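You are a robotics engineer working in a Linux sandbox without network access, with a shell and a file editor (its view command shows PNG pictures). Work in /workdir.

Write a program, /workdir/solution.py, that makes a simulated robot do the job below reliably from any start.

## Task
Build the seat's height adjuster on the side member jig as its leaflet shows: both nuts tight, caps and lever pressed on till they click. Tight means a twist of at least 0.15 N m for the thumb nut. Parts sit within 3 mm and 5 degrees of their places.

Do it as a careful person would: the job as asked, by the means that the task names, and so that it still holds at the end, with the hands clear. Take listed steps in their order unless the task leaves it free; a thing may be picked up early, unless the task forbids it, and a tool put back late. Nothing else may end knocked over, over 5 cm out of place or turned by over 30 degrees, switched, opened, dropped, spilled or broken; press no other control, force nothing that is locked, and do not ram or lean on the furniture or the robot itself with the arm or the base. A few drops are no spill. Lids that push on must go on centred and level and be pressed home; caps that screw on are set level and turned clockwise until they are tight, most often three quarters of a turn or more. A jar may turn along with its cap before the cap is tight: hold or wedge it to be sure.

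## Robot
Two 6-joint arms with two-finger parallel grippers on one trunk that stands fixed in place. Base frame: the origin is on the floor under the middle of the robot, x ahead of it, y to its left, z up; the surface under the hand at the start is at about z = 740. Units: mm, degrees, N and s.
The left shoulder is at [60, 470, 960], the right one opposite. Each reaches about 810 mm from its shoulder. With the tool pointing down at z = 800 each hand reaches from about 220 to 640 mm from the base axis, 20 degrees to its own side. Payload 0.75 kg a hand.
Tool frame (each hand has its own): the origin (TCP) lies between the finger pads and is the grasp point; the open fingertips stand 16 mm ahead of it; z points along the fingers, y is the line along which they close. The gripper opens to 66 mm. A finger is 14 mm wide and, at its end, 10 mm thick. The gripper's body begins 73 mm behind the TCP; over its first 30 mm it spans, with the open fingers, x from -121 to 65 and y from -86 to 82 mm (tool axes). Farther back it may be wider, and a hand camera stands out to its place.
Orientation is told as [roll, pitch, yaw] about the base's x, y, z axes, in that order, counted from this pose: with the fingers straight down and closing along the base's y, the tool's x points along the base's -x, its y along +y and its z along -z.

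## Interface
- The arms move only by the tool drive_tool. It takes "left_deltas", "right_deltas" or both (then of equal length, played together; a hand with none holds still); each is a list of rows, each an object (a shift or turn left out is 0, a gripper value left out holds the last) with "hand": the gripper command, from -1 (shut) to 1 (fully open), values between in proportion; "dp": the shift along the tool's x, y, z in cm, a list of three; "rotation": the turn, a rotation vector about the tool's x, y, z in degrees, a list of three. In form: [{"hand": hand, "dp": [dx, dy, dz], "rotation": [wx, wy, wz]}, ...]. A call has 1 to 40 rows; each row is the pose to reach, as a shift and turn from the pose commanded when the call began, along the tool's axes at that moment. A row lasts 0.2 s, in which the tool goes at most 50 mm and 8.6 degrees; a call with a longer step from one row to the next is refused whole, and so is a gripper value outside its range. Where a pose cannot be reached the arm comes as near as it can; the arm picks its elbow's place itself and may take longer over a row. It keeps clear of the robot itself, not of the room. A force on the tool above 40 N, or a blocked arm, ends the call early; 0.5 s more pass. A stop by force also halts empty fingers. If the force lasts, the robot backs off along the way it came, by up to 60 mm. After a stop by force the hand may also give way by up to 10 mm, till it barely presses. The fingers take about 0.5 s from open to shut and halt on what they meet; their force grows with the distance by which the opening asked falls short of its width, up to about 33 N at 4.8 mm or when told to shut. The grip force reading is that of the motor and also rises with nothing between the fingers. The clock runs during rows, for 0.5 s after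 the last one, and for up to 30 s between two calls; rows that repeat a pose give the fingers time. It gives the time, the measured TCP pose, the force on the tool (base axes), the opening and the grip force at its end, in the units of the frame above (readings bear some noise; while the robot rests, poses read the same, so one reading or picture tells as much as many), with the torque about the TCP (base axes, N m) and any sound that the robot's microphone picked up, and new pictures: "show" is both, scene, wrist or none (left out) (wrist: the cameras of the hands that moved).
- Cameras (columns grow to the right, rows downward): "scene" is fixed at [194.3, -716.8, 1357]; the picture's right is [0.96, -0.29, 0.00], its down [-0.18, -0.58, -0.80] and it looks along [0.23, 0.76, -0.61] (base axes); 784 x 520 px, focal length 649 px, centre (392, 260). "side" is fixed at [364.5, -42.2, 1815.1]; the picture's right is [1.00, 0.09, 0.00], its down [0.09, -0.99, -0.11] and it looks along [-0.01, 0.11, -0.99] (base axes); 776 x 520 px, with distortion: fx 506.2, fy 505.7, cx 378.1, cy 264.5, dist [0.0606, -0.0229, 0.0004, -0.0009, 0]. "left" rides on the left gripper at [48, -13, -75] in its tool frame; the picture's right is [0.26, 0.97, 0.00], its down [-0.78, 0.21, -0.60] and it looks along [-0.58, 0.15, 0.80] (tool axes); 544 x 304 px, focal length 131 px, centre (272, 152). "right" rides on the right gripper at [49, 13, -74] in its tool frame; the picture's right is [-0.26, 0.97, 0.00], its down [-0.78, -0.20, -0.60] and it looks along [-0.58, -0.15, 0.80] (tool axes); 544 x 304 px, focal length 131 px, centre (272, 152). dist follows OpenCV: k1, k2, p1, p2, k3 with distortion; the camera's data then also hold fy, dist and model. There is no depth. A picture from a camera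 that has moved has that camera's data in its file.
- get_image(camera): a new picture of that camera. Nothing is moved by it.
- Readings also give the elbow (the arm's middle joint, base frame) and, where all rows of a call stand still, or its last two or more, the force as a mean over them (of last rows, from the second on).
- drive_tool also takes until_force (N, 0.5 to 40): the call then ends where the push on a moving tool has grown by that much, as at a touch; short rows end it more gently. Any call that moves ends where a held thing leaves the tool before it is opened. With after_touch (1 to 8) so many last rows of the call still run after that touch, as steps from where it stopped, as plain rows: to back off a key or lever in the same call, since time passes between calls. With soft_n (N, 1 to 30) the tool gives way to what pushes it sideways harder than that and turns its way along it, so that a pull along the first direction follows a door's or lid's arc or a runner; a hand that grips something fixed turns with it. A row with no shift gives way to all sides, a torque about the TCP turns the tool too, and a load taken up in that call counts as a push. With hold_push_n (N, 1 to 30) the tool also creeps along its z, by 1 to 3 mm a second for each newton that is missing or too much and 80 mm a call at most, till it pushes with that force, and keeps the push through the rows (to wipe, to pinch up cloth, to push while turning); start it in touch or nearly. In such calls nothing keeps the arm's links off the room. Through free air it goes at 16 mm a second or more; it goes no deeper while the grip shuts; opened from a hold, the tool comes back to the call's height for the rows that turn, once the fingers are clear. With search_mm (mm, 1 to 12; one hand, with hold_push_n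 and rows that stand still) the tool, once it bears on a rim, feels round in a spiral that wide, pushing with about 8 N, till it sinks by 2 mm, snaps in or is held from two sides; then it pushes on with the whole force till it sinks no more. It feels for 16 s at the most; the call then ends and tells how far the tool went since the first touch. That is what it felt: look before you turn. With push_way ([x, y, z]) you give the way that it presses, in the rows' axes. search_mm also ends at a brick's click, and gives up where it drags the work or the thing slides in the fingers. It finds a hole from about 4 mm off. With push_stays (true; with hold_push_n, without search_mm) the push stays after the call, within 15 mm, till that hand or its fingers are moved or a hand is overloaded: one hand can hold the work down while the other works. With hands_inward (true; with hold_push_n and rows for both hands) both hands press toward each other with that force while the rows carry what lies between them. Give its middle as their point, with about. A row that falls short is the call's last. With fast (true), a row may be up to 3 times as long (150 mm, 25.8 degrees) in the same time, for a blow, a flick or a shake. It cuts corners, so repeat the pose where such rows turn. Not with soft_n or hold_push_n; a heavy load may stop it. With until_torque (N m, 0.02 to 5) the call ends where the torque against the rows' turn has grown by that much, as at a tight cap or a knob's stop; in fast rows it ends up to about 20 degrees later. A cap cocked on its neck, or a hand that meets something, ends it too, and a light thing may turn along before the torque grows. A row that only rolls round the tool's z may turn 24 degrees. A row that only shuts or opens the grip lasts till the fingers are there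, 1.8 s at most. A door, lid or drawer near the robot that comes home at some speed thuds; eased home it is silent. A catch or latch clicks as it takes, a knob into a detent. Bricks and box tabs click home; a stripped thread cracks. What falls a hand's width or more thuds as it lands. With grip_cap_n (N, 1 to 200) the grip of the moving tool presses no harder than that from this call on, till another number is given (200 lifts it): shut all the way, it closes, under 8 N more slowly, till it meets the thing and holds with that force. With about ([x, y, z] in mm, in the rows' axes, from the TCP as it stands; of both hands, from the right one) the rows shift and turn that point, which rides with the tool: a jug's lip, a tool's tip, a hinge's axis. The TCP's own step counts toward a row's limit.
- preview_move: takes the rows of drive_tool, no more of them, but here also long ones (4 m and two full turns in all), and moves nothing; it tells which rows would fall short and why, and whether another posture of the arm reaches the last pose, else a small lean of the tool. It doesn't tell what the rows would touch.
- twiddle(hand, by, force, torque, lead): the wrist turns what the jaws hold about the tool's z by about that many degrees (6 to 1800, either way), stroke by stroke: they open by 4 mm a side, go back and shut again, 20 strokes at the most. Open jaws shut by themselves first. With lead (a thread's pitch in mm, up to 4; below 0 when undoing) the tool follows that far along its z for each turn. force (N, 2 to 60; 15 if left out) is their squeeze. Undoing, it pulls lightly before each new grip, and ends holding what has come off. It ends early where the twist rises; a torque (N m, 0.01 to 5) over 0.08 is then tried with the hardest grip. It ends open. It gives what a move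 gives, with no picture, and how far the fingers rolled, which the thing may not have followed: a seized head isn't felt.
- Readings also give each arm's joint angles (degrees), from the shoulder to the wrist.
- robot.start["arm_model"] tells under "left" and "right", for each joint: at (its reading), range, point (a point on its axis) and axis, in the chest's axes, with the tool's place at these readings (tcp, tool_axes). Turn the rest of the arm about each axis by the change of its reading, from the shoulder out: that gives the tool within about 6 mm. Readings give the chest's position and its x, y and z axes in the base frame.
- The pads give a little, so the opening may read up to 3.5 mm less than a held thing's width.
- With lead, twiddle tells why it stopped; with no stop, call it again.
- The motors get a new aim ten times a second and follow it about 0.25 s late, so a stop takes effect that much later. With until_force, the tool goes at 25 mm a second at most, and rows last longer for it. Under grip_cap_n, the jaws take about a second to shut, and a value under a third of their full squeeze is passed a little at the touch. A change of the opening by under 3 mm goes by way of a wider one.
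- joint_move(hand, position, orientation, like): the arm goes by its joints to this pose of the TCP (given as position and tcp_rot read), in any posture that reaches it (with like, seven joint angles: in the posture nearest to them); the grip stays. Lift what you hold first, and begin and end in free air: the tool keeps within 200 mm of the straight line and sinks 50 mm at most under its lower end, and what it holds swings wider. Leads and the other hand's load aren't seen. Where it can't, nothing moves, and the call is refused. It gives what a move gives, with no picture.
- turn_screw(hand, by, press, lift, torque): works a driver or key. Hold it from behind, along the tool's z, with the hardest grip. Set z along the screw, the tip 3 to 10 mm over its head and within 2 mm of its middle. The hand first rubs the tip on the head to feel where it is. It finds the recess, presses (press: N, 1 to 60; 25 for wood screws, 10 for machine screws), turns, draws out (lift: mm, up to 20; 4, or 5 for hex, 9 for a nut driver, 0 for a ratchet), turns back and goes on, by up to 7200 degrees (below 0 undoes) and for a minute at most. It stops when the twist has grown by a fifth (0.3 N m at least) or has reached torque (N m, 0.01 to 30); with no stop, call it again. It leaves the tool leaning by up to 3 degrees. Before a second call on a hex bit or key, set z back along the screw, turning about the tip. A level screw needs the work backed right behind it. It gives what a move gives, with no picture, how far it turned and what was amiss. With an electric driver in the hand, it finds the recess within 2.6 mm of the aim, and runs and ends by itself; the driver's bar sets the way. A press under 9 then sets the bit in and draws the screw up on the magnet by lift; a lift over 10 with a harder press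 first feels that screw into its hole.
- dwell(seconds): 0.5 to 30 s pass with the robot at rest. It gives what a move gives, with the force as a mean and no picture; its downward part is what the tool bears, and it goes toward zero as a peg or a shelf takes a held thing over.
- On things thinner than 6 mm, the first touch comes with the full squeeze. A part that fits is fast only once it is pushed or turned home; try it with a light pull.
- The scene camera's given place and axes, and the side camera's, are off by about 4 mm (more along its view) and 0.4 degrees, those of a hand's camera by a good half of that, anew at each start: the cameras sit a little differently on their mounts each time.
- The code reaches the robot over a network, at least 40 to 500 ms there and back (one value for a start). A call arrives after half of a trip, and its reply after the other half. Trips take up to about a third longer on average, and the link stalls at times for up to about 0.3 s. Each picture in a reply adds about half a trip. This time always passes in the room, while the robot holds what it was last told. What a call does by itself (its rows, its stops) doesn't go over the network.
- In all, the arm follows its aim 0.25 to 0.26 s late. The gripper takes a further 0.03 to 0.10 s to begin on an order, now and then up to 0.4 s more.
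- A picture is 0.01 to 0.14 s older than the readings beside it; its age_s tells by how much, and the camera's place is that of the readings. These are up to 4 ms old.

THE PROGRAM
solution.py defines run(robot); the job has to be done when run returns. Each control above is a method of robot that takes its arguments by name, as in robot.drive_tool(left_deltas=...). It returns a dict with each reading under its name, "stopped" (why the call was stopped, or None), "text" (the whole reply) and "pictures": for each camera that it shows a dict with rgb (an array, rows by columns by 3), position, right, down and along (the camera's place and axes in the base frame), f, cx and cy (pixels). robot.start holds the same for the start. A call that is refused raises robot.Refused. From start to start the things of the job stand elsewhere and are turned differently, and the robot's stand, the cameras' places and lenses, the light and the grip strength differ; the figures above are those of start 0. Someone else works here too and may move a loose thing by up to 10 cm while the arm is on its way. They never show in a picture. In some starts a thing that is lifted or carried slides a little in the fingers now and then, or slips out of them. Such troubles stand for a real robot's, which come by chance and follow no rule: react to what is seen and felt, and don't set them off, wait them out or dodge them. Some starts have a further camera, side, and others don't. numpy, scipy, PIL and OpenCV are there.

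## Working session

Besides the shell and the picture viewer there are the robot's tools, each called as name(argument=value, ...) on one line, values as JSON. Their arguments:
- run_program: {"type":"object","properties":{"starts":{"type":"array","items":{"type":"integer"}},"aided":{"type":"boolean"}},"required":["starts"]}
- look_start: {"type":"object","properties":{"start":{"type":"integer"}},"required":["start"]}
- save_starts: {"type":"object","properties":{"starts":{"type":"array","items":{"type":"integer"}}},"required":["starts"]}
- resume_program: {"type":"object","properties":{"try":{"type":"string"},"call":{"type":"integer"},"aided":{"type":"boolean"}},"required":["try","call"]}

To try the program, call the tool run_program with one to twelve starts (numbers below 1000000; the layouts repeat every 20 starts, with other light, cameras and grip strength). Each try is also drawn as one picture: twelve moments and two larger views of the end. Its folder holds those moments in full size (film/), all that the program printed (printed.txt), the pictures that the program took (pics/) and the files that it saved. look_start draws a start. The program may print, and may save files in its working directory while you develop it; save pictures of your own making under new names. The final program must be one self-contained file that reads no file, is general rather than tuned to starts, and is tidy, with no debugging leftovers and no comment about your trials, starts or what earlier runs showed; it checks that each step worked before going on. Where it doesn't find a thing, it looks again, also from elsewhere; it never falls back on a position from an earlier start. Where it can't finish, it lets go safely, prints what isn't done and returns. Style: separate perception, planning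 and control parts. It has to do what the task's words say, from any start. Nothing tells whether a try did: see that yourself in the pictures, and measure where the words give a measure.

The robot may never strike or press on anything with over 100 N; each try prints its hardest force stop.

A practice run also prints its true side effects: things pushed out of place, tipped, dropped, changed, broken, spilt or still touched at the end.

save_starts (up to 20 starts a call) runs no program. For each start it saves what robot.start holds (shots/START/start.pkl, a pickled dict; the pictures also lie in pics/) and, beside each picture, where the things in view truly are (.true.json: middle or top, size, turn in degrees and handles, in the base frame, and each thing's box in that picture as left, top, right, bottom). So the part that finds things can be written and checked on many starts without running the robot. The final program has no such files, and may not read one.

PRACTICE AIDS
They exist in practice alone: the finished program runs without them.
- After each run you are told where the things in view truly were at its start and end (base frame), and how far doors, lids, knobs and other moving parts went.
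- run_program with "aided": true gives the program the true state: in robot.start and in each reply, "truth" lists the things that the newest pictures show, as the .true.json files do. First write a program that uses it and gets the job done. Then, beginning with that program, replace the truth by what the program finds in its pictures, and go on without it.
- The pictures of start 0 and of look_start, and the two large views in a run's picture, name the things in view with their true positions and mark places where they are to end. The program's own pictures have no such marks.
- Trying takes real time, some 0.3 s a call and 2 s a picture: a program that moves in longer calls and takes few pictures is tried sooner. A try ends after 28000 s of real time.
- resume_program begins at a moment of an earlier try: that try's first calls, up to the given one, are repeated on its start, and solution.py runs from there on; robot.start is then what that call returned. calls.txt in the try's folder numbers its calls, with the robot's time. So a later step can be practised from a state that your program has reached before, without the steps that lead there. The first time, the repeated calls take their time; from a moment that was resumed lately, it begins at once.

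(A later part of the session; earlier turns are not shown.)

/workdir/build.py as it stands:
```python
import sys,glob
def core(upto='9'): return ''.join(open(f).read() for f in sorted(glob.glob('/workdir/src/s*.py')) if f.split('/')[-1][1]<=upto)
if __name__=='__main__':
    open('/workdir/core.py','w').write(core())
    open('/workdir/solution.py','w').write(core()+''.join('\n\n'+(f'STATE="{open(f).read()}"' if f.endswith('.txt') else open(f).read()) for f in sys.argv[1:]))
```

```bash
cd /workdir && cat src/s8_job.py; cat t95.py; cat x9.py; cat dev.py
```

```text
# ======================================================================================
# The job
# ======================================================================================

@dataclass
class Seat:
    """Where a part belongs in the jig's frame, and from how far above it is put there."""
    kind: Kind
    name: str
    pose: np.ndarray
    clear: float            # its foot is above the pins here
    entry: float = None     # the close fit begins here
    rest: float = 0.0       # it lies here before it is pressed or screwed home
    pressed: bool = False

    def __post_init__(self):
        self.entry = self.entry or self.clear

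    def takes(self, at, jig, play=3.5):
        """Whether a part with this pose is on the seat's pins."""
        misses = carry(at, self.kind.holes) - carry(jig @ self.pose, self.kind.holes)[:, None]
        return ((np.linalg.norm(misses[..., :2], axis=2) < play)
                & (misses[..., 2] < self.clear)).any(0).all()


def link_seat(kind, name, first, second):
    (x, y), (dx, dy) = np.add(first, second) / 2, np.subtract(second, first)
    return Seat(kind, name, level_pose(x, y, MEMBER_TOP + 2.3, np.arctan2(dy, dx)), 17.7, 7.7)


PINS = {"rear pivot": REAR_PIN, "front pivot": FRONT_PIN,
        "rear rail pin": REAR_RAIL_PIN, "front rail pin": FRONT_RAIL_PIN}
SHAFT = (30, -18)
BUSH_SEATS = [Seat(BUSH, f"bush on the {name}", level_pose(*PINS[name], MEMBER_TOP), 20)
              for name in ("rear pivot", "front pivot")]
LINK_SEATS = [link_seat(TOOTHED_LINK, "toothed link", REAR_PIN, REAR_RAIL_PIN),
              link_seat(FRONT_LINK, "front link", FRONT_PIN, FRONT_RAIL_PIN)]
CAP_SEATS = [Seat(CAP, f"cap on the {name}", level_pose(*pin, MEMBER_TOP + 10), 10, pressed=True)
             for name, pin in PINS.items()]
RATCHET_SEAT = Seat(RATCHET, "ratchet unit", level_pose(*SHAFT, MEMBER_TOP), 40)
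NUT_SEATS = [Seat(NUT, f"nut on the {name} stud", level_pose(*stud, MEMBER_TOP + 29.7), 10.3,
                  rest=7.4) for name, stud in zip(("far", "near"), STUDS)]
LEVER_SEAT = Seat(LEVER, "lever", level_pose(*SHAFT, MEMBER_TOP + 30, 90 * DEG), 10.7, pressed=True)
HUB_SEAT = Seat(HUB_CAP, "hub cap", level_pose(*SHAFT, MEMBER_TOP + 41.5), 3.5, pressed=True)
SEATS = [*BUSH_SEATS, *LINK_SEATS, *CAP_SEATS, RATCHET_SEAT, *NUT_SEATS, LEVER_SEAT, HUB_SEAT]


class Job:
    """Fills the seats in the leaflet's order."""
    TRIES = 24

    def __init__(self, robot):
        self.rig = Rig(robot)
        self.scene = Scene(self.rig.calibration)
        self.surveyor = Surveyor(self.rig, self.scene)
        self.handler = Handler(self.rig, self.scene)
        self.to_do = list(SEATS)
        self.last_seen, self.failures = np.array([400, 0, TABLE_Z]), 0

    def lacks(self, kind):
        return len(self.scene.loose_of(kind)) < sum(seat.kind is kind for seat in self.to_do)

    def choose(self, seat):
        """The part that is easiest to take to a seat, and the first leg of its way."""
        jig, options = self.rig.calibration.jig, []
        for part in self.scene.loose_of(seat.kind):
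            planner = Planner(self.scene, part, failures=self.failures)
            if part.kind.righted:
                options.append((part, planner.righting()))
            elif seat.takes(part.pose, jig):
                options = [(part, planner.in_place())]
                break
            else:
                options.append((part, planner.first_leg(jig @ seat.pose, seat.clear + 5)))
        part, leg = min(options, key=lambda option: option[1].cost)
        self.last_seen = part.middle
        if np.isinf(leg.cost):
            self.scene.loose.remove(part)       # it is looked for afresh
            raise Trouble(f"no grasp takes the {seat.name} to its place")
        note(seat.name, leg.side, 'cost', leg.cost, 'tilt', np.arccos(-leg.picking[2, 2]) / DEG, leg.rest is not None, part.middle, 'w', leg.width, leg.becomes is not None, 'slide' * leg.sliding)
        return part, leg

    def attempt(self, fitter):
        """One pick and place; tells whether the seat is filled after it."""
        seat = fitter.seat
        for kind in (*KINDS, seat.kind) if self.failures > 2 else (seat.kind,):
            if self.lacks(kind):
                self.surveyor.search(kind, self.last_seen, misled=self.failures > 1)
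        part, leg = self.choose(seat)
        load = self.handler.pick(part, leg)
        if leg.sliding:
            self.handler.slide(load)
        elif leg.rest is not None:
            self.handler.put_down(load)
        else:
            self.last_seen = fitter.place[:3, 3]
            fitter.fit(load)
            return fitter.settle(trusted=True)
        return False

    def recover(self, fitter):
        """Frees the hand after trouble; tells whether the seat is filled all the same."""
        if self.handler.load:
            self.last_seen = carry(self.rig.active.tool, PINCH)
        self.handler.free_hand(fitter.seat)
        return fitter.visited and self.lacks(fitter.seat.kind) and fitter.settle(trusted=False)

    def mount(self, seat):
        fitter = Fitter(self.handler, seat)
        step, self.failures = self.attempt, 0
        for _ in range(self.TRIES):
            try:
                if step(fitter):
                    return
                step = self.attempt
            except Hopeless:
                raise
            except Trouble as trouble:
                print(f"{seat.name}: {trouble}")
                note('TROUBLE', trouble, self.rig.reply['t'])
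                step, self.failures = self.recover, self.failures + 1
        raise Trouble(f"the {seat.name} was given up")

    def work(self):
        self.surveyor.survey()
        while self.to_do:
            self.mount(self.to_do[0])
            self.to_do.pop(0)

    def finish(self):
        """Lets go, takes the hands clear and tells how things stand."""
        if self.to_do:
            with suppress(Trouble):
                self.handler.free_hand(self.to_do[0])
        for arm in self.rig.arms.values():
            if not arm.parked:
                with suppress(Trouble):
                    arm.park()
        if self.to_do:
            print("Not done:", ", ".join(seat.name for seat in self.to_do))
        else:
            print("The height adjuster is built.")


def run(robot):
    job = Job(robot)
    try:
        job.work()
    except (Trouble, ArithmeticError, LookupError, ValueError) as trouble:
        print("The work was broken off:", trouble)
    job.finish()
from t58 import *
import core,glob,time;core.note=lambda *a:None
for price in (0,8):
  Planner.HOLE_BEHIND=price
  for run in sorted(glob.glob('runs/046*'))+sorted(glob.glob('runs/041_start5[12]*'))[-4:]+sorted(glob.glob('runs/039*'))[:8]:
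    run=run[5:]
    try: S,C=load(run,11)
    except Exception as e: continue
    p=S.loose_of(LEVER)
    if not p: continue
    p=p[0];out=[];t=time.time()
    for k in range(3):
        leg=Planner(S,p).first_leg(C.jig@LEVER_SEAT.pose,15.7)
        out.append('%s c%.1f t%d hub%d w%d %s'%(leg.side[0],leg.cost,tl(leg.placing),inverse(leg.placing)[0,3],leg.width,'' if leg.rest is None else leg.rest[:3,3].round()))
        if leg.rest is None: break
        p.pose=leg.rest
    print(price,run[-3:],int(run[-3:])%20,' -> '.join(out),'%.1f'%(time.time()-t))
def run(robot):
    job=make_job(robot)
    try:
        if 'STATE' not in globals(): job.surveyor.survey()
        del job.to_do[:len(job.scene.mounted)]
        while job.to_do:
            checkpoint(job,len(job.scene.mounted));job.mount(job.to_do[0]);job.to_do.pop(0)
    except Trouble as t: note('GAVE UP',t)
    finally:
        save(job.rig)
    job.finish()
# ---- development hooks
import pickle as _pickle, time as _time
ALL=KINDS+(LYING_NUT,UPTURNED_NUT,HEELED_NUT,LYING_CAP,UPTURNED_CAP,UPTURNED_BUSH)
def kind_no(k): return [each.shape for each in ALL].index(k.shape)
LOG=[];_T0=_time.time()
def note(*a):
    with open('notes.txt','a') as f: print(len(LOG),*[np.round(x,2) if isinstance(x,(np.ndarray,float,np.floating)) else x for x in a],file=f)
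np.set_printoptions(precision=2,suppress=True,linewidth=200)
_call=Rig.call;NCALL=[0]
def _logged(self,control,**k):
    r=_call(self,control,**k);NCALL[0]+=1
    LOG.append(dict(kind='call',n=NCALL[0],control=control,args=k,reply={a:b for a,b in r.items() if a not in('pictures',)}));return r
Rig.call=_logged
_look=Arm.look
def _looked(self):
    v=_look(self);v.index=len(LOG)
    LOG.append(dict(kind='view',n=NCALL[0],side=self.side,picture=dict(rgb=v.rgb,f=v.focal,cx=v.centre[0]+.5,cy=v.centre[1]+.5),joints=v.joints,gap=v.gap,camera=v.camera,values=self.calibration.values.copy()));return v
Arm.look=_looked
_pic=Rig.picture
def _counted(self,side): NCALL[0]+=1;return _pic(self,side)
Rig.picture=_counted
def save(rig):
    st=dict(rig.robot.start);st['pictures']={k:{a:b for a,b in p.items() if a!='rgb'} for k,p in st.get('pictures',{}).items()}
    for e in LOG:
        if e['kind']=='view' and e['picture']['rgb'].ndim==3: e['picture']=dict(e['picture'],rgb=cv2.imencode('.png',e['picture']['rgb'])[1].ravel())
    _pickle.dump(dict(log=LOG,start=st,values=rig.calibration.values,sightings=rig.calibration.sightings),open('log.pkl','wb'));note('wall',_time.time()-_T0,'t',rig.reply['t'])
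_track=Scene.track
def _tracked(self,part,view,*a):
    p0=part.pose.copy();t=Part(part.kind,p0,1,part.doubt.copy());t.loosen(.3,.1);ag,sh,at,_=t.fit(view,self.things(part),*a);ok=_track(self,part,view,*a);d=twist_between(p0,at)
    LOG[view.index].setdefault('parts',[]).append((kind_no(part.kind),inverse(view.camera)@at))
    note('  track',view.index,part.kind.name,ok,ag,sh,d[:3],d[3:]/DEG,'z',at[2,3]-TABLE_Z,'gap',view.gap);return ok
Scene.track=_tracked
import base64 as _b64,zlib as _zl
def checkpoint(job,tag):
    C=job.rig.calibration;S=job.scene;pp=lambda L:[(kind_no(p.kind),p.pose,p.weight,p.doubt) for p in L]
    st=dict(call=NCALL[0],start={k:v for k,v in START[0].items() if k!='pictures'},pictures={h:{a:b for a,b in START[0]['pictures'][h].items() if a!='rgb'} for h in SIDES},active=job.rig.active.side,values=C.values,cov=C.covariance,sightings=C.sightings,loose=pp(S.loose),mounted=pp(S.mounted),table=np.packbits(S.table),pad=np.packbits(S.pad),arms={h:(a.command,a.parked) for h,a in job.rig.arms.items()})
    open(f'ck_{tag}.txt','w').write(_b64.b64encode(_zl.compress(_pickle.dumps(st))).decode());note('CHECKPOINT',tag,'call',NCALL[0])
START=[None]
class _Resumed:
    def __init__(s,robot,start): s._r=robot;s.start=start
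    def __getattr__(s,k): return getattr(s._r,k)
def make_job(robot):
    if 'STATE' not in globals(): START[0]=robot.start;return Job(robot)
    st=_pickle.loads(_zl.decompress(_b64.b64decode(STATE)));s0=START[0]=st['start']
    s0['pictures']=st['pictures']
    job=Job(_Resumed(robot,s0));job.rig.reply=robot.start if 'left_position' in robot.start else robot.dwell(seconds=.5)
    C=job.rig.calibration;S=job.scene;C.values,C.covariance,C.sightings=st['values'],st['cov'],st['sightings'];NCALL[0]=st['call']
    S.loose,S.mounted=[[Part(ALL[k],*r) for k,*r in st[n]] for n in('loose','mounted')]
    S.table,S.pad=[np.pad(u:=np.unpackbits(st[n]).reshape(S.table.shape[0],-1)>0,((0,0),(S.table.shape[1]-u.shape[1],0))) for n in('table','pad')]
    job.rig.active=job.rig.arms[st['active']]
    for h,a in job.rig.arms.items(): a.command,a.parked=st['arms'][h]
    return job
def extra(r): return [l for l in r['text'].split('\n') if not l.startswith(('t:','left_','right_','chest','left joints','right joints'))]
```

```bash
cd /workdir && sed -e 's/for price in (0,8)/import sys\nfor price in map(float,sys.argv[1:])/' -e 's/range(3)/range(6)/' t95.py > t96.py && (timeout 560 python3 t96.py 4.5 > o96a.txt 2>&1 & timeout 560 python3 t96.py 8 > o96b.txt 2>&1; wait); cat o96a.txt o96b.txt
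```

```text
4.5 528 8 r c5.9 t24 hub39 w19  0.5
4.5 529 9 r c1.2 t8 hub50 w19  0.5
4.5 530 10 r c1.4 t12 hub51 w19  0.5
4.5 531 11 r c15.7 t24 hub-40 w19 [353. 151. 766.] -> l c2.2 t0 hub51 w19  4.9
4.5 532 12 r c0.8 t0 hub51 w19  0.4
4.5 533 13 r c9.8 t3 hub51 w19 [306.  -6. 766.] -> l c1.8 t3 hub39 w19  4.4
4.5 534 14 r c11.0 t0 hub51 w19 [ 493. -242.  740.] -> r c11.9 t3 hub51 w19 [ 550. -235.  740.] -> r c5.5 t24 hub39 w19  7.1
4.5 535 15 r c11.0 t0 hub-49 w19 [ 523. -208.  740.] -> r c14.8 t12 hub3 w37 [ 507. -297.  740.] -> r c13.5 t0 hub1 w37 [ 457. -302.  740.] -> r c5.5 t24 hub39 w19  10.5
4.5 536 16 r c5.1 t24 hub39 w19  0.4
4.5 537 17 r c0.7 t0 hub51 w19  0.4
4.5 538 18 r c5.1 t24 hub39 w19  0.4
4.5 539 19 r c6.0 t8 hub-48 w19  0.4
4.5 522 2 r c6.0 t30 hub39 w19  4.7
4.5 523 3 r c2.5 t18 hub51 w19  0.4
4.5 524 4 r c1.2 t8 hub50 w19  0.4
4.5 527 7 r c17.8 t30 hub7 w37 [353.  42. 766.] -> l c1.7 t3 hub39 w19  5.9
4.5 500 0 r c13.0 t15 hub-44 w19 [301. 100. 766.] -> l c2.3 t0 hub51 w19  5.3
4.5 501 1 r c11.2 t12 hub3 w37 [355.  44. 766.] -> l c1.7 t3 hub39 w19  5.4
4.5 502 2 r c6.0 t30 hub39 w19  4.8
4.5 503 3 r c2.4 t18 hub51 w19  0.4
4.5 505 5 r c5.6 t24 hub39 w19  0.4
4.5 506 6 r c8.3 t9 hub51 w19 [307.  -9. 766.] -> l c2.0 t6 hub39 w19  5.2
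4.5 507 7 r c17.9 t30 hub7 w37 [353.  42. 766.] -> l c1.7 t3 hub39 w19  4.8
8.0 528 8 r c5.9 t24 hub39 w19  0.5
8.0 529 9 r c1.2 t8 hub50 w19  0.5
8.0 530 10 r c1.4 t12 hub51 w19  0.5
8.0 531 11 r c15.7 t24 hub-40 w19 [353. 151. 766.] -> l c2.2 t0 hub51 w19  5.0
8.0 532 12 r c0.8 t0 hub51 w19  0.4
8.0 533 13 r c9.8 t3 hub51 w19 [306.  -6. 766.] -> l c1.8 t3 hub39 w19  4.5
8.0 534 14 r c11.0 t0 hub51 w19 [ 493. -242.  740.] -> r c11.9 t3 hub51 w19 [ 550. -235.  740.] -> r c5.5 t24 hub39 w19  7.0
8.0 535 15 r c11.0 t0 hub-49 w19 [ 523. -208.  740.] -> r c14.8 t12 hub3 w37 [ 507. -297.  740.] -> r c13.5 t0 hub1 w37 [ 457. -302.  740.] -> r c5.5 t24 hub39 w19  10.4
8.0 536 16 r c5.1 t24 hub39 w19  0.4
8.0 537 17 r c0.7 t0 hub51 w19  0.4
8.0 538 18 r c5.1 t24 hub39 w19  0.4
8.0 539 19 r c6.8 t0 hub-49 w19 [ 507. -282.  740.] -> r c3.7 t15 hub40 w19  4.0
8.0 522 2 r c6.0 t30 hub39 w19  4.9
8.0 523 3 r c2.5 t18 hub51 w19  0.4
8.0 524 4 r c1.2 t8 hub50 w19  0.5
8.0 527 7 r c17.8 t30 hub7 w37 [353.  42. 766.] -> l c1.7 t3 hub39 w19  5.6
8.0 500 0 r c13.0 t15 hub-44 w19 [301. 100. 766.] -> l c2.3 t0 hub51 w19  5.2
8.0 501 1 r c11.2 t12 hub3 w37 [355.  44. 766.] -> l c1.7 t3 hub39 w19  6.1
8.0 502 2 r c6.0 t30 hub39 w19  5.3
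8.0 503 3 r c2.4 t18 hub51 w19  0.4
8.0 505 5 r c5.6 t24 hub39 w19  0.4
8.0 506 6 r c8.3 t9 hub51 w19 [307.  -9. 766.] -> l c2.0 t6 hub39 w19  5.6
8.0 507 7 r c17.9 t30 hub7 w37 [353.  42. 766.] -> l c1.7 t3 hub39 w19  4.9
```

```bash
cd /workdir && grep -n "def vacate" -A14 src/s3_find.py && grep -n "def ground" -A14 src/s3_find.py
```

```text
385:    def vacate(self, part):
386-        """Notes what a part leaves behind when it is lifted: bare table, or its pad."""
387-        self.loose.remove(part)
388-        self.table, self.pad = self.ground([part])
389-
390-    def ground(self, parts):
391-        """The cells of the table and of the links' pad, with those under these parts."""
392-        table, pad = self.table.copy(), self.pad.copy()
393-        for part in parts:
394-            local, height = self.local(part.pose), part.pose[2, 3] - TABLE_Z
395-            if height < 5:
396-                under = (part.kind.shape.height_at(local) > 0).astype(np.uint8)
397-                table |= cv2.dilate(under, np.ones((7, 7))) > 0
398-            elif part.kind.stored and height < part.kind.stored + 5:
399-                pad |= (abs(local) < (105, 68)).all(2)
390:    def ground(self, parts):
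391-        """The cells of the table and of the links' pad, with those under these parts."""
392-        table, pad = self.table.copy(), self.pad.copy()
393-        for part in parts:
394-            local, height = self.local(part.pose), part.pose[2, 3] - TABLE_Z
395-            if height < 5:
396-                under = (part.kind.shape.height_at(local) > 0).astype(np.uint8)
397-                table |= cv2.dilate(under, np.ones((7, 7))) > 0
398-            elif part.kind.stored and height < part.kind.stored + 5:
399-                pad |= (abs(local) < (105, 68)).all(2)
400-        return table, pad
```

```bash
cd /workdir && for r in runs/046*534* runs/046*535* runs/046*539*; do echo $r; grep -n "^[0-9]* lever" $r/notes.txt; done
```

```text
runs/046_start534
442:550 lever right cost 10.92 tilt 0.0 True [ 408.03 -241.6   740.09] w 19.0 False 
456:568 lever right cost 5.41 tilt 24.0 False [ 368.95 -225.48  740.  ] w 19.0 False 
runs/046_start535
478:594 lever right cost 10.62 tilt 0.0 True [ 526.22 -214.19  739.67] w 19.0 False 
489:608 lever right cost 5.07 tilt 24.0 False [ 445.08 -270.62  740.  ] w 19.0 False 
runs/046_start539
404:498 lever right cost 1.47 tilt 8.0 False [ 446.93 -277.85  740.18] w 19.0 False 
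```

```bash
cd /workdir && sed -i 's/        p.pose=leg.rest/        S.vacate(p);S.loose.append(p);p.pose=leg.rest/' t96.py && timeout 560 python3 t96.py 8 | grep -- '->' ; python3 build.py dev.py x9.py
```

```text
8.0 531 11 r c15.7 t24 hub-40 w19 [353. 151. 766.] -> l c2.2 t0 hub51 w19  4.5
8.0 533 13 r c9.8 t3 hub51 w19 [306.  -6. 766.] -> l c1.8 t3 hub39 w19  4.6
8.0 534 14 r c11.0 t0 hub51 w19 [ 493. -242.  740.] -> r c5.4 t24 hub39 w19  3.8
8.0 535 15 r c11.0 t0 hub-49 w19 [ 523. -208.  740.] -> r c5.5 t24 hub39 w19  4.1
8.0 539 19 r c6.8 t0 hub-49 w19 [ 507. -282.  740.] -> r c1.5 t12 hub51 w19  3.9
8.0 527 7 r c17.8 t30 hub7 w37 [353.  42. 766.] -> l c1.7 t3 hub39 w19  5.0
8.0 500 0 r c13.0 t15 hub-44 w19 [301. 100. 766.] -> l c2.3 t0 hub51 w19  5.1
8.0 501 1 r c11.2 t12 hub3 w37 [355.  44. 766.] -> l c1.7 t3 hub39 w19  5.7
8.0 506 6 r c8.3 t9 hub51 w19 [307.  -9. 766.] -> l c2.0 t6 hub39 w19  5.2
8.0 507 7 r c17.9 t30 hub7 w37 [353.  42. 766.] -> l c1.7 t3 hub39 w19  4.8
```

run_program(starts=[552,553,554,555,559,560,561,562,567,568,569,571])

```text
start 552: the program ran to its end; ended at 978 s after 570 calls; force stops 0; side effects: none; picture: runs/048_start552/film.png
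truly, at the start (base frame, mm): pivot bush middle [294.0, 201.0, 745.0], turned 8.0 degrees; pivot bush middle [265.0, -113.0, 745.0], turned 84.0 degrees; front link middle [501.0, 131.0, 755.0], turned -79.0 degrees; toothed link middle [535.0, -45.0, 755.0], turned -79.0 degrees; ratchet unit middle [548.0, -220.0, 760.0], turned -96.0 degrees; retaining cap middle [302.0, 138.0, 747.0], turned -103.0 degrees; retaining cap middle [289.0, 48.0, 747.0], turned 19.0 degrees; retaining cap middle [335.0, 50.0, 747.0], turned 104.0 degrees; retaining cap middle [368.0, 194.0, 747.0], turned -167.0 degrees; thumb nut middle [399.0, -531.0, 748.0], turned -75.0 degrees; thumb nut middle [341.0, -431.0, 748.0], turned 45.0 degrees; height lever middle [517.0, -337.0, 748.0], turned -24.0 degrees; hub cap middle [253.0, -323.0, 747.0], turned 29.0 degrees; link pad middle [520.0, 36.0, 746.0], turned -79.0 degrees; knurled nut middle [545.0, -620.0, 748.0], turned 90.0 degrees; height adjuster leaflet middle [745.0, -138.0, 873.0], turned -84.0 degrees
truly, at the end (base frame, mm): pivot bush middle [400.0, -24.0, 771.0], turned 66.0 degrees; pivot bush middle [400.0, -225.0, 771.0], turned 112.0 degrees; front link middle [353.0, -39.0, 771.0], turned 18.0 degrees; toothed link middle [357.0, -219.0, 771.0], turned -163.0 degrees; ratchet unit middle [399.0, -158.0, 786.0], turned -90.0 degrees; retaining cap middle [305.0, -255.0, 783.0], turned -14.0 degrees; retaining cap middle [400.0, -225.0, 783.0], turned 33.0 degrees; retaining cap middle [400.0, -25.0, 783.0], turned 103.0 degrees; retaining cap middle [305.0, -55.0, 783.0], turned 179.0 degrees; thumb nut middle [436.0, -146.0, 804.0], turned -35.0 degrees; thumb nut middle [364.0, -146.0, 804.0], turned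 -76.0 degrees; height lever middle [400.0, -103.0, 804.0], turned -90.0 degrees; hub cap middle [399.0, -158.0, 816.0], turned 59.0 degrees; knurled nut middle [545.0, -620.0, 748.0], turned 90.0 degrees; orange work shirt middle [517.0, 680.0, 742.0]; gearbox cover middle [549.0, -710.0, 748.0], turned -90.0 degrees
The height adjuster is built.

start 553: the program ran to its end; ended at 1073 s after 679 calls; force stops 0; side effects: none; picture: runs/048_start553/film.png
truly, at the start (base frame, mm): pivot bush middle [314.0, 354.0, 745.0], turned -126.0 degrees; pivot bush middle [430.0, 306.0, 745.0], turned -75.0 degrees; front link middle [559.0, 309.0, 755.0], turned -96.0 degrees; toothed link middle [540.0, 131.0, 755.0], turned -96.0 degrees; ratchet unit middle [542.0, -28.0, 760.0], turned -109.0 degrees; retaining cap middle [356.0, 263.0, 747.0], turned -170.0 degrees; retaining cap middle [290.0, 267.0, 747.0], turned -116.0 degrees; retaining cap middle [407.0, 354.0, 747.0], turned 11.0 degrees; retaining cap middle [257.0, 147.0, 747.0], turned 116.0 degrees; thumb nut middle [564.0, -173.0, 748.0], turned -100.0 degrees; thumb nut middle [445.0, -270.0, 748.0], turned -132.0 degrees; height lever middle [477.0, -124.0, 748.0], turned 0.0 degrees; hub cap middle [352.0, -248.0, 747.0], turned -20.0 degrees; link pad middle [549.0, 213.0, 746.0], turned -96.0 degrees
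truly, at the end (base frame, mm): pivot bush middle [401.0, 175.0, 771.0], turned -140.0 degrees; pivot bush middle [400.0, -25.0, 771.0], turned -158.0 degrees; front link middle [353.0, 161.0, 771.0], turned 18.0 degrees; toothed link middle [357.0, -19.0, 771.0], turned -162.0 degrees; ratchet unit middle [400.0, 43.0, 786.0], turned -90.0 degrees; retaining cap middle [400.0, -25.0, 783.0], turned 100.0 degrees; retaining cap middle [400.0, 175.0, 783.0], turned -116.0 degrees; retaining cap middle [305.0, -55.0, 783.0], turned 12.0 degrees; retaining cap middle [305.0, 145.0, 783.0], turned 53.0 degrees; thumb nut middle [364.0, 54.0, 804.0], turned -87.0 degrees; thumb nut middle [436.0, 54.0, 804.0], turned -111.0 degrees; height lever middle [400.0, 97.0, 804.0], turned -90.0 degrees; hub cap middle [400.0, 43.0, 816.0], turned -93.0 degrees; gear middle [380.0, -680.0, 754.0], turned 90.0 degrees; knurled nut middle [545.0, -420.0, 748.0], turned 90.0 degrees; gearbox cover middle [549.0, -510.0, 748.0], turned -90.0 degrees
ratchet unit: the ratchet unit is not where it was
nut on the near stud: the right arm was stopped: stopped (right hand): the held thing left the tool; the commanded pose is now the measured one
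The height adjuster is built.

start 554: the program ran to its end; ended at 1027 s after 622 calls; force stops 0; side effects: none; picture: runs/048_start554/film.png
truly, at the start (base frame, mm): pivot bush middle [322.0, 355.0, 745.0], turned 87.0 degrees; pivot bush middle [347.0, 219.0, 745.0], turned -7.0 degrees; front link middle [612.0, 265.0, 755.0], turned -89.0 degrees; toothed link middle [613.0, 85.0, 755.0], turned -89.0 degrees; ratchet unit middle [625.0, -100.0, 760.0], turned 164.0 degrees; retaining cap middle [349.0, 284.0, 747.0], turned -90.0 degrees; retaining cap middle [444.0, 238.0, 747.0], turned 8.0 degrees; retaining cap middle [308.0, 25.0, 747.0], turned 66.0 degrees; retaining cap middle [493.0, 248.0, 747.0], turned -103.0 degrees; thumb nut middle [296.0, -121.0, 748.0], turned 133.0 degrees; thumb nut middle [331.0, -380.0, 748.0], turned -75.0 degrees; height lever middle [407.0, -242.0, 748.0], turned -155.0 degrees; hub cap middle [544.0, -283.0, 747.0], turned -59.0 degrees; link pad middle [613.0, 168.0, 746.0], turned -89.0 degrees
truly, at the end (base frame, mm): pivot bush middle [450.0, 125.0, 771.0], turned 123.0 degrees; pivot bush middle [450.0, -74.0, 771.0], turned -163.0 degrees; front link middle [402.0, 110.0, 771.0], turned 17.0 degrees; toothed link middle [405.0, -68.0, 771.0], turned -162.0 degrees; ratchet unit middle [450.0, -8.0, 786.0], turned -90.0 degrees; retaining cap middle [450.0, 125.0, 783.0], turned -105.0 degrees; retaining cap middle [450.0, -75.0, 783.0], turned -141.0 degrees; retaining cap middle [355.0, 95.0, 783.0], turned 67.0 degrees; retaining cap middle [355.0, -105.0, 783.0], turned -176.0 degrees; thumb nut middle [486.0, 4.0, 804.0], turned 165.0 degrees; thumb nut middle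 [414.0, 4.0, 804.0], turned -136.0 degrees; height lever middle [450.0, 47.0, 804.0], turned -90.0 degrees; hub cap middle [450.0, -8.0, 816.0], turned -29.0 degrees; knurled nut middle [595.0, -470.0, 748.0], turned 90.0 degrees; gear middle [430.0, -730.0, 754.0], turned 90.0 degrees; gearbox cover middle [599.0, -560.0, 748.0], turned -90.0 degrees
bush on the rear pivot: the pivot bush is not where it was
cap on the rear pivot: something has come in the way of the retaining cap
The height adjuster is built.

start 555: the program ran to its end; ended at 1048 s after 745 calls; force stops 0; side effects: none; picture: runs/048_start555/film.png
truly, at the start (base frame, mm): pivot bush middle [318.0, 170.0, 745.0], turned -65.0 degrees; pivot bush middle [317.0, 111.0, 745.0], turned 104.0 degrees; front link middle [613.0, 220.0, 755.0], turned -94.0 degrees; toothed link middle [598.0, 41.0, 755.0], turned -94.0 degrees; ratchet unit middle [604.0, -116.0, 760.0], turned -90.0 degrees; retaining cap middle [458.0, 336.0, 747.0], turned -44.0 degrees; retaining cap middle [381.0, 232.0, 747.0], turned -23.0 degrees; retaining cap middle [471.0, 190.0, 747.0], turned -85.0 degrees; retaining cap middle [311.0, 267.0, 747.0], turned -70.0 degrees; thumb nut middle [312.0, -139.0, 748.0], turned -67.0 degrees; thumb nut middle [335.0, -204.0, 748.0], turned 85.0 degrees; height lever middle [526.0, -212.0, 748.0], turned -17.0 degrees; hub cap middle [348.0, -288.0, 747.0], turned -107.0 degrees
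truly, at the end (base frame, mm): pivot bush middle [450.0, 125.0, 771.0], turned -72.0 degrees; pivot bush middle [450.0, -75.0, 771.0], turned 57.0 degrees; front link middle [402.0, 111.0, 771.0], turned 18.0 degrees; toothed link middle [406.0, -69.0, 771.0], turned -163.0 degrees; ratchet unit middle [449.0, -8.0, 786.0], turned -91.0 degrees; retaining cap middle [450.0, -75.0, 783.0], turned 149.0 degrees; retaining cap middle [355.0, 95.0, 783.0], turned -39.0 degrees; retaining cap middle [355.0, -105.0, 783.0], turned 138.0 degrees; retaining cap middle [450.0, 125.0, 783.0], turned -70.0 degrees; thumb nut middle [486.0, 4.0, 804.0], turned -40.0 degrees; thumb nut middle [414.0, 4.0, 804.0], turned 37.0 degrees; height lever middle [450.0, 46.0, 804.0], turned -90.0 degrees; hub cap middle [449.0, -8.0, 816.0], turned -167.0 degrees; knurled nut middle [595.0, -470.0, 748.0], turned 90.0 degrees; gearbox cover middle [599.0, -560.0, 748.0], turned -90.0 degrees; gear middle [430.0, -730.0, 754.0], turned 90.0 degrees
bush on the front pivot: the pivot bush is not where it was
The height adjuster is built.

start 559: the program ran to its end; ended at 1014 s after 642 calls; force stops 0; side effects: none; picture: runs/048_start559/film.png
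truly, at the start (base frame, mm): pivot bush middle [429.0, 133.0, 745.0], turned 88.0 degrees; pivot bush middle [439.0, 277.0, 745.0], turned 111.0 degrees; front link middle [558.0, 178.0, 755.0], turned -92.0 degrees; toothed link middle [552.0, -1.0, 755.0], turned -92.0 degrees; ratchet unit middle [532.0, -144.0, 760.0], turned -75.0 degrees; retaining cap middle [512.0, 293.0, 747.0], turned -105.0 degrees; retaining cap middle [321.0, 175.0, 747.0], turned 168.0 degrees; retaining cap middle [273.0, 144.0, 747.0], turned -6.0 degrees; retaining cap middle [408.0, 212.0, 747.0], turned -160.0 degrees; thumb nut middle [269.0, -3.0, 748.0], turned 96.0 degrees; thumb nut middle [344.0, -438.0, 748.0], turned 4.0 degrees; height lever middle [446.0, -281.0, 748.0], turned 13.0 degrees; hub cap middle [281.0, -218.0, 747.0], turned 173.0 degrees; link pad middle [556.0, 81.0, 746.0], turned -92.0 degrees; height adjuster leaflet middle [738.0, -48.0, 873.0], turned -85.0 degrees
truly, at the end (base frame, mm): pivot bush middle [400.0, -125.0, 771.0], turned 163.0 degrees; pivot bush middle [400.0, 76.0, 771.0], turned 82.0 degrees; front link middle [352.0, 61.0, 771.0], turned 18.0 degrees; toothed link middle [356.0, -118.0, 771.0], turned -163.0 degrees; ratchet unit middle [401.0, -58.0, 786.0], turned -90.0 degrees; retaining cap middle [305.0, 45.0, 783.0], turned -120.0 degrees; retaining cap middle [400.0, 75.0, 783.0], turned 153.0 degrees; retaining cap middle [305.0, -155.0, 783.0], turned 71.0 degrees; retaining cap middle [400.0, -125.0, 783.0], turned -41.0 degrees; thumb nut middle [364.0, -46.0, 804.0], turned 138.0 degrees; thumb nut middle [436.0, -46.0, 804.0], turned 103.0 degrees; height lever middle [400.0, -3.0, 804.0], turned -90.0 degrees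; hub cap middle [401.0, -58.0, 816.0], turned -170.0 degrees; knurled nut middle [545.0, -520.0, 748.0], turned 90.0 degrees; gearbox cover middle [549.0, -610.0, 748.0], turned -90.0 degrees; gear middle [380.0, -780.0, 754.0], turned 90.0 degrees
The height adjuster is built.

start 560: the program ran to its end; ended at 988 s after 585 calls; force stops 0; side effects: none; picture: runs/048_start560/film.png
truly, at the start (base frame, mm): pivot bush middle [364.0, 300.0, 745.0], turned 172.0 degrees; pivot bush middle [306.0, 288.0, 745.0], turned -123.0 degrees; front link middle [505.0, 277.0, 755.0], turned -79.0 degrees; toothed link middle [537.0, 100.0, 755.0], turned -79.0 degrees; ratchet unit middle [524.0, -85.0, 760.0], turned -94.0 degrees; retaining cap middle [277.0, 397.0, 747.0], turned 39.0 degrees; retaining cap middle [333.0, 370.0, 747.0], turned -93.0 degrees; retaining cap middle [380.0, 247.0, 747.0], turned 2.0 degrees; retaining cap middle [255.0, 311.0, 747.0], turned -93.0 degrees; thumb nut middle [398.0, -147.0, 748.0], turned -121.0 degrees; thumb nut middle [354.0, -314.0, 748.0], turned 51.0 degrees; height lever middle [569.0, -170.0, 748.0], turned -13.0 degrees; hub cap middle [317.0, -188.0, 747.0], turned -75.0 degrees; link pad middle [523.0, 182.0, 746.0], turned -79.0 degrees; height adjuster leaflet middle [725.0, 135.0, 873.0], turned -90.0 degrees
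truly, at the end (base frame, mm): pivot bush middle [399.0, -25.0, 771.0], turned -127.0 degrees; pivot bush middle [400.0, 176.0, 771.0], turned -145.0 degrees; front link middle [352.0, 161.0, 771.0], turned 18.0 degrees; toothed link middle [356.0, -18.0, 771.0], turned -162.0 degrees; ratchet unit middle [400.0, 42.0, 786.0], turned -90.0 degrees; retaining cap middle [400.0, 175.0, 783.0], turned 9.0 degrees; retaining cap middle [305.0, -55.0, 783.0], turned -33.0 degrees; retaining cap middle [400.0, -25.0, 783.0], turned 32.0 degrees; retaining cap middle [305.0, 145.0, 783.0], turned -122.0 degrees; thumb nut middle [436.0, 54.0, 804.0], turned -110.0 degrees; thumb nut middle [364.0, 54.0, 804.0], turned 149.0 degrees; height lever middle [400.0, 96.0, 804.0], turned -90.0 degrees; hub cap middle [400.0, 42.0, 816.0], turned 1.0 degrees; knurled nut middle [545.0, -420.0, 748.0], turned 90.0 degrees; gearbox cover middle [549.0, -510.0, 748.0], turned -90.0 degrees; gear middle [380.0, -680.0, 754.0], turned 90.0 degrees
The height adjuster is built.

start 561: the program ran to its end; ended at 1212 s after 683 calls; force stops 0; side effects: none; picture: runs/048_start561/film.png
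truly, at the start (base frame, mm): pivot bush middle [417.0, 341.0, 745.0], turned -165.0 degrees; pivot bush middle [482.0, 386.0, 745.0], turned 24.0 degrees; front link middle [617.0, 307.0, 755.0], turned -90.0 degrees; toothed link middle [617.0, 127.0, 755.0], turned -90.0 degrees; ratchet unit middle [529.0, -92.0, 760.0], turned -95.0 degrees; retaining cap middle [329.0, 363.0, 747.0], turned -148.0 degrees; retaining cap middle [335.0, 299.0, 747.0], turned -137.0 degrees; retaining cap middle [478.0, 302.0, 747.0], turned -151.0 degrees; retaining cap middle [364.0, 449.0, 747.0], turned -82.0 degrees; thumb nut middle [465.0, -242.0, 748.0], turned 85.0 degrees; thumb nut middle [394.0, -60.0, 748.0], turned 17.0 degrees; height lever middle [396.0, -182.0, 748.0], turned -12.0 degrees; hub cap middle [348.0, -79.0, 747.0], turned 151.0 degrees; link pad middle [617.0, 210.0, 746.0], turned -90.0 degrees; height adjuster leaflet middle [792.0, 198.0, 873.0], turned -91.0 degrees
truly, at the end (base frame, mm): pivot bush middle [450.0, 225.0, 771.0], turned 176.0 degrees; pivot bush middle [450.0, 25.0, 771.0], turned -68.0 degrees; front link middle [402.0, 210.0, 771.0], turned -162.0 degrees; toothed link middle [405.0, 32.0, 771.0], turned -162.0 degrees; ratchet unit middle [450.0, 93.0, 786.0], turned -90.0 degrees; retaining cap middle [355.0, 195.0, 783.0], turned -178.0 degrees; retaining cap middle [450.0, 225.0, 783.0], turned -136.0 degrees; retaining cap middle [450.0, 25.0, 783.0], turned -151.0 degrees; retaining cap middle [355.0, -5.0, 783.0], turned -22.0 degrees; thumb nut middle [414.0, 104.0, 804.0], turned 104.0 degrees; thumb nut middle [486.0, 104.0, 804.0], turned 39.0 degrees; height lever middle [449.0, 147.0, 804.0], turned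 -90.0 degrees; hub cap middle [450.0, 93.0, 816.0], turned 167.0 degrees; gear middle [430.0, -630.0, 754.0], turned 90.0 degrees; stripped gear middle [506.0, -630.0, 754.0], turned 90.0 degrees; gearbox cover middle [599.0, -460.0, 748.0], turned -90.0 degrees
lever: the height lever is not where it was
The height adjuster is built.

start 562: the program ran to its end; ended at 1105 s after 639 calls; force stops 0; side effects: none; picture: runs/048_start562/film.png
truly, at the start (base frame, mm): pivot bush middle [639.0, 308.0, 745.0], turned -111.0 degrees; pivot bush middle [267.0, 270.0, 745.0], turned 139.0 degrees; front link middle [538.0, 272.0, 755.0], turned -90.0 degrees; toothed link middle [537.0, 92.0, 755.0], turned -90.0 degrees; ratchet unit middle [542.0, -84.0, 760.0], turned 7.0 degrees; retaining cap middle [403.0, 280.0, 747.0], turned 60.0 degrees; retaining cap middle [258.0, 26.0, 747.0], turned -112.0 degrees; retaining cap middle [266.0, 175.0, 747.0], turned -132.0 degrees; retaining cap middle [351.0, 262.0, 747.0], turned 70.0 degrees; thumb nut middle [286.0, -142.0, 748.0], turned -43.0 degrees; thumb nut middle [544.0, -193.0, 748.0], turned 106.0 degrees; height lever middle [443.0, -189.0, 748.0], turned 108.0 degrees; hub cap middle [310.0, -223.0, 747.0], turned 135.0 degrees; link pad middle [538.0, 175.0, 746.0], turned -90.0 degrees; height adjuster leaflet middle [740.0, 1.0, 873.0], turned -86.0 degrees
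truly, at the end (base frame, mm): pivot bush middle [400.0, -25.0, 771.0], turned -145.0 degrees; pivot bush middle [400.0, 175.0, 771.0], turned 121.0 degrees; front link middle [352.0, 161.0, 771.0], turned 18.0 degrees; toothed link middle [356.0, -19.0, 771.0], turned -163.0 degrees; ratchet unit middle [400.0, 42.0, 786.0], turned -90.0 degrees; retaining cap middle [400.0, 175.0, 783.0], turned 46.0 degrees; retaining cap middle [400.0, -25.0, 783.0], turned 114.0 degrees; retaining cap middle [305.0, 145.0, 783.0], turned 168.0 degrees; retaining cap middle [305.0, -55.0, 783.0], turned -5.0 degrees; thumb nut middle [436.0, 54.0, 804.0], turned -31.0 degrees; thumb nut middle [364.0, 54.0, 804.0], turned 120.0 degrees; height lever middle [400.0, 96.0, 804.0], turned -90.0 degrees; hub cap middle [400.0, 42.0, 816.0], turned -108.0 degrees; knurled nut middle [545.0, -420.0, 748.0], turned 90.0 degrees; gear middle [380.0, -680.0, 754.0], turned 90.0 degrees; gearbox cover middle [549.0, -510.0, 748.0], turned -90.0 degrees
toothed link: the left hand did not get to its place
The height adjuster is built.

start 567: the program ran to its end; ended at 1210 s after 710 calls; force stops 1, the hardest at 40 N; side effects: none; picture: runs/048_start567/film.png
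truly, at the start (base frame, mm): pivot bush middle [312.0, 50.0, 745.0], turned 72.0 degrees; pivot bush middle [383.0, 308.0, 745.0], turned 155.0 degrees; front link middle [593.0, 338.0, 755.0], turned -87.0 degrees; toothed link middle [601.0, 159.0, 755.0], turned -87.0 degrees; ratchet unit middle [612.0, 11.0, 760.0], turned -102.0 degrees; retaining cap middle [427.0, 316.0, 747.0], turned -174.0 degrees; retaining cap middle [360.0, 425.0, 747.0], turned 88.0 degrees; retaining cap middle [330.0, 332.0, 747.0], turned 155.0 degrees; retaining cap middle [318.0, 177.0, 747.0], turned -153.0 degrees; thumb nut middle [356.0, -77.0, 748.0], turned -14.0 degrees; thumb nut middle [411.0, -123.0, 748.0], turned -55.0 degrees; height lever middle [621.0, -138.0, 748.0], turned 131.0 degrees; hub cap middle [398.0, -246.0, 747.0], turned -165.0 degrees; link pad middle [598.0, 242.0, 746.0], turned -87.0 degrees
truly, at the end (base frame, mm): pivot bush middle [450.0, 226.0, 771.0], turned 10.0 degrees; pivot bush middle [450.0, 25.0, 771.0], turned 66.0 degrees; front link middle [402.0, 210.0, 771.0], turned 18.0 degrees; toothed link middle [406.0, 32.0, 771.0], turned -162.0 degrees; ratchet unit middle [449.0, 92.0, 786.0], turned -90.0 degrees; retaining cap middle [355.0, -5.0, 783.0], turned 110.0 degrees; retaining cap middle [355.0, 195.0, 783.0], turned 43.0 degrees; retaining cap middle [450.0, 225.0, 783.0], turned 156.0 degrees; retaining cap middle [450.0, 25.0, 783.0], turned 161.0 degrees; thumb nut middle [486.0, 104.0, 804.0], turned 9.0 degrees; thumb nut middle [414.0, 104.0, 804.0], turned 11.0 degrees; height lever middle [450.0, 147.0, 804.0], turned -90.0 degrees; hub cap middle [449.0, 92.0, 816.0], turned 1.0 degrees; gear middle [430.0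, -630.0, 754.0], turned 90.0 degrees; gearbox cover middle [599.0, -460.0, 748.0], turned -90.0 degrees; knurled nut middle [595.0, -370.0, 748.0], turned 90.0 degrees
bush on the front pivot: something has come in the way of the pivot bush
ratchet unit: the left arm was stopped: stopped in row 9 (left hand): the force on the tool passed its limit at 40 N (the readings are from after the stop); the commanded pose is now the measured one
ratchet unit: the left arm was stopped: stopped in row 14 (left hand): the held thing left the tool; the commanded pose is now the measured one
The height adjuster is built.

start 568: the program ran to its end; ended at 974 s after 572 calls; force stops 0; side effects: none; picture: runs/048_start568/film.png
truly, at the start (base frame, mm): pivot bush middle [268.0, 174.0, 745.0], turned -138.0 degrees; pivot bush middle [244.0, -2.0, 745.0], turned -178.0 degrees; front link middle [558.0, 315.0, 755.0], turned -93.0 degrees; toothed link middle [546.0, 136.0, 755.0], turned -93.0 degrees; ratchet unit middle [568.0, -54.0, 760.0], turned -92.0 degrees; retaining cap middle [328.0, 249.0, 747.0], turned -145.0 degrees; retaining cap middle [444.0, 278.0, 747.0], turned -75.0 degrees; retaining cap middle [383.0, 325.0, 747.0], turned 2.0 degrees; retaining cap middle [304.0, 367.0, 747.0], turned 45.0 degrees; thumb nut middle [330.0, -156.0, 748.0], turned -161.0 degrees; thumb nut middle [293.0, -276.0, 748.0], turned 133.0 degrees; height lever middle [478.0, -161.0, 748.0], turned 158.0 degrees; hub cap middle [475.0, -310.0, 747.0], turned -55.0 degrees; link pad middle [552.0, 218.0, 746.0], turned -93.0 degrees
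truly, at the end (base frame, mm): pivot bush middle [400.0, 175.0, 771.0], turned 171.0 degrees; pivot bush middle [400.0, -24.0, 771.0], turned 53.0 degrees; front link middle [352.0, 161.0, 771.0], turned 18.0 degrees; toothed link middle [356.0, -18.0, 771.0], turned -162.0 degrees; ratchet unit middle [399.0, 42.0, 786.0], turned -90.0 degrees; retaining cap middle [305.0, -55.0, 783.0], turned -116.0 degrees; retaining cap middle [400.0, -25.0, 783.0], turned -88.0 degrees; retaining cap middle [400.0, 175.0, 783.0], turned -14.0 degrees; retaining cap middle [305.0, 145.0, 783.0], turned 30.0 degrees; thumb nut middle [436.0, 54.0, 804.0], turned -149.0 degrees; thumb nut middle [364.0, 54.0, 804.0], turned -144.0 degrees; height lever middle [399.0, 96.0, 804.0], turned -90.0 degrees; hub cap middle [399.0, 42.0, 816.0], turned 34.0 degrees; knurled nut middle [545.0, -420.0, 748.0], turned 90.0 degrees; gearbox cover middle [549.0, -510.0, 748.0], turned -90.0 degrees; gear middle [380.0, -680.0, 754.0], turned 90.0 degrees
bush on the rear pivot: something has come in the way of the pivot bush
bush on the rear pivot: something has come in the way of the pivot bush
The height adjuster is built.

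start 569: the program ran to its end; ended at 1188 s after 676 calls; force stops 0; side effects: none; picture: runs/048_start569/film.png
truly, at the start (base frame, mm): pivot bush middle [245.0, -257.0, 745.0], turned 71.0 degrees; pivot bush middle [421.0, 58.0, 745.0], turned 179.0 degrees; front link middle [555.0, 72.0, 755.0], turned -90.0 degrees; toothed link middle [553.0, -108.0, 755.0], turned -90.0 degrees; ratchet unit middle [549.0, -259.0, 760.0], turned -76.0 degrees; retaining cap middle [348.0, 200.0, 747.0], turned -77.0 degrees; retaining cap middle [357.0, 67.0, 747.0], turned 4.0 degrees; retaining cap middle [257.0, -152.0, 747.0], turned -65.0 degrees; retaining cap middle [399.0, 157.0, 747.0], turned 35.0 degrees; thumb nut middle [270.0, -376.0, 748.0], turned 8.0 degrees; thumb nut middle [324.0, -325.0, 748.0], turned 20.0 degrees; height lever middle [503.0, -390.0, 748.0], turned 32.0 degrees; hub cap middle [363.0, -432.0, 747.0], turned 175.0 degrees; link pad middle [554.0, -25.0, 746.0], turned -90.0 degrees; knurled nut middle [545.0, -620.0, 748.0], turned 90.0 degrees; gearbox cover middle [549.0, -710.0, 748.0], turned -90.0 degrees
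truly, at the end (base frame, mm): pivot bush middle [400.0, -225.0, 771.0], turned 103.0 degrees; pivot bush middle [400.0, -24.0, 771.0], turned 164.0 degrees; front link middle [353.0, -39.0, 771.0], turned 18.0 degrees; toothed link middle [356.0, -219.0, 771.0], turned -163.0 degrees; ratchet unit middle [399.0, -158.0, 786.0], turned -90.0 degrees; retaining cap middle [305.0, -55.0, 783.0], turned -48.0 degrees; retaining cap middle [400.0, -25.0, 783.0], turned -10.0 degrees; retaining cap middle [400.0, -225.0, 783.0], turned -34.0 degrees; retaining cap middle [305.0, -255.0, 783.0], turned -10.0 degrees; thumb nut middle [364.0, -146.0, 804.0], turned 2.0 degrees; thumb nut middle [436.0, -146.0, 804.0], turned 14.0 degrees; height lever middle [399.0, -103.0, 804.0], turned -90.0 degrees; hub cap middle [399.0, -158.0, 816.0], turned -154.0 degrees; knurled nut middle [545.0, -620.0, 748.0], turned 90.0 degrees; orange work shirt middle [517.0, 680.0, 742.0]; gearbox cover middle [549.0, -710.0, 748.0], turned -90.0 degrees
cap on the front rail pin: the retaining cap is not where it was
nut on the near stud: the right arm was stopped: stopped (right hand): the held thing left the tool; the commanded pose is now the measured one
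The height adjuster is built.

start 571: the program ran to its end; ended at 1037 s after 776 calls; force stops 0; side effects: none; picture: runs/048_start571/film.png
truly, at the start (base frame, mm): pivot bush middle [455.0, 285.0, 745.0], turned 113.0 degrees; pivot bush middle [455.0, 376.0, 745.0], turned 131.0 degrees; front link middle [582.0, 338.0, 755.0], turned -87.0 degrees; toothed link middle [590.0, 159.0, 755.0], turned -87.0 degrees; ratchet unit middle [619.0, -21.0, 760.0], turned -89.0 degrees; retaining cap middle [530.0, 450.0, 747.0], turned 63.0 degrees; retaining cap middle [392.0, 301.0, 747.0], turned 87.0 degrees; retaining cap middle [301.0, 83.0, 747.0], turned -127.0 degrees; retaining cap middle [398.0, 383.0, 747.0], turned -29.0 degrees; thumb nut middle [473.0, -184.0, 748.0], turned -34.0 degrees; thumb nut middle [352.0, -86.0, 748.0], turned 78.0 degrees; height lever middle [555.0, -108.0, 748.0], turned -8.0 degrees; hub cap middle [394.0, -117.0, 747.0], turned -87.0 degrees; link pad middle [587.0, 242.0, 746.0], turned -87.0 degrees
truly, at the end (base frame, mm): pivot bush middle [450.0, 26.0, 771.0], turned 124.0 degrees; pivot bush middle [450.0, 225.0, 771.0], turned 117.0 degrees; front link middle [403.0, 210.0, 771.0], turned 18.0 degrees; toothed link middle [406.0, 32.0, 771.0], turned -162.0 degrees; ratchet unit middle [449.0, 92.0, 786.0], turned -91.0 degrees; retaining cap middle [355.0, 195.0, 783.0], turned 109.0 degrees; retaining cap middle [355.0, -5.0, 783.0], turned 87.0 degrees; retaining cap middle [450.0, 25.0, 783.0], turned -113.0 degrees; retaining cap middle [450.0, 225.0, 783.0], turned -45.0 degrees; thumb nut middle [414.0, 104.0, 804.0], turned -12.0 degrees; thumb nut middle [486.0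, 104.0, 804.0], turned 71.0 degrees; height lever middle [450.0, 146.0, 804.0], turned -91.0 degrees; hub cap middle [449.0, 92.0, 816.0], turned -41.0 degrees; gear middle [430.0, -630.0, 754.0], turned 90.0 degrees; stripped gear middle [506.0, -630.0, 754.0], turned 90.0 degrees; gearbox cover middle [599.0, -460.0, 748.0], turned -90.0 degrees
The height adjuster is built.
```

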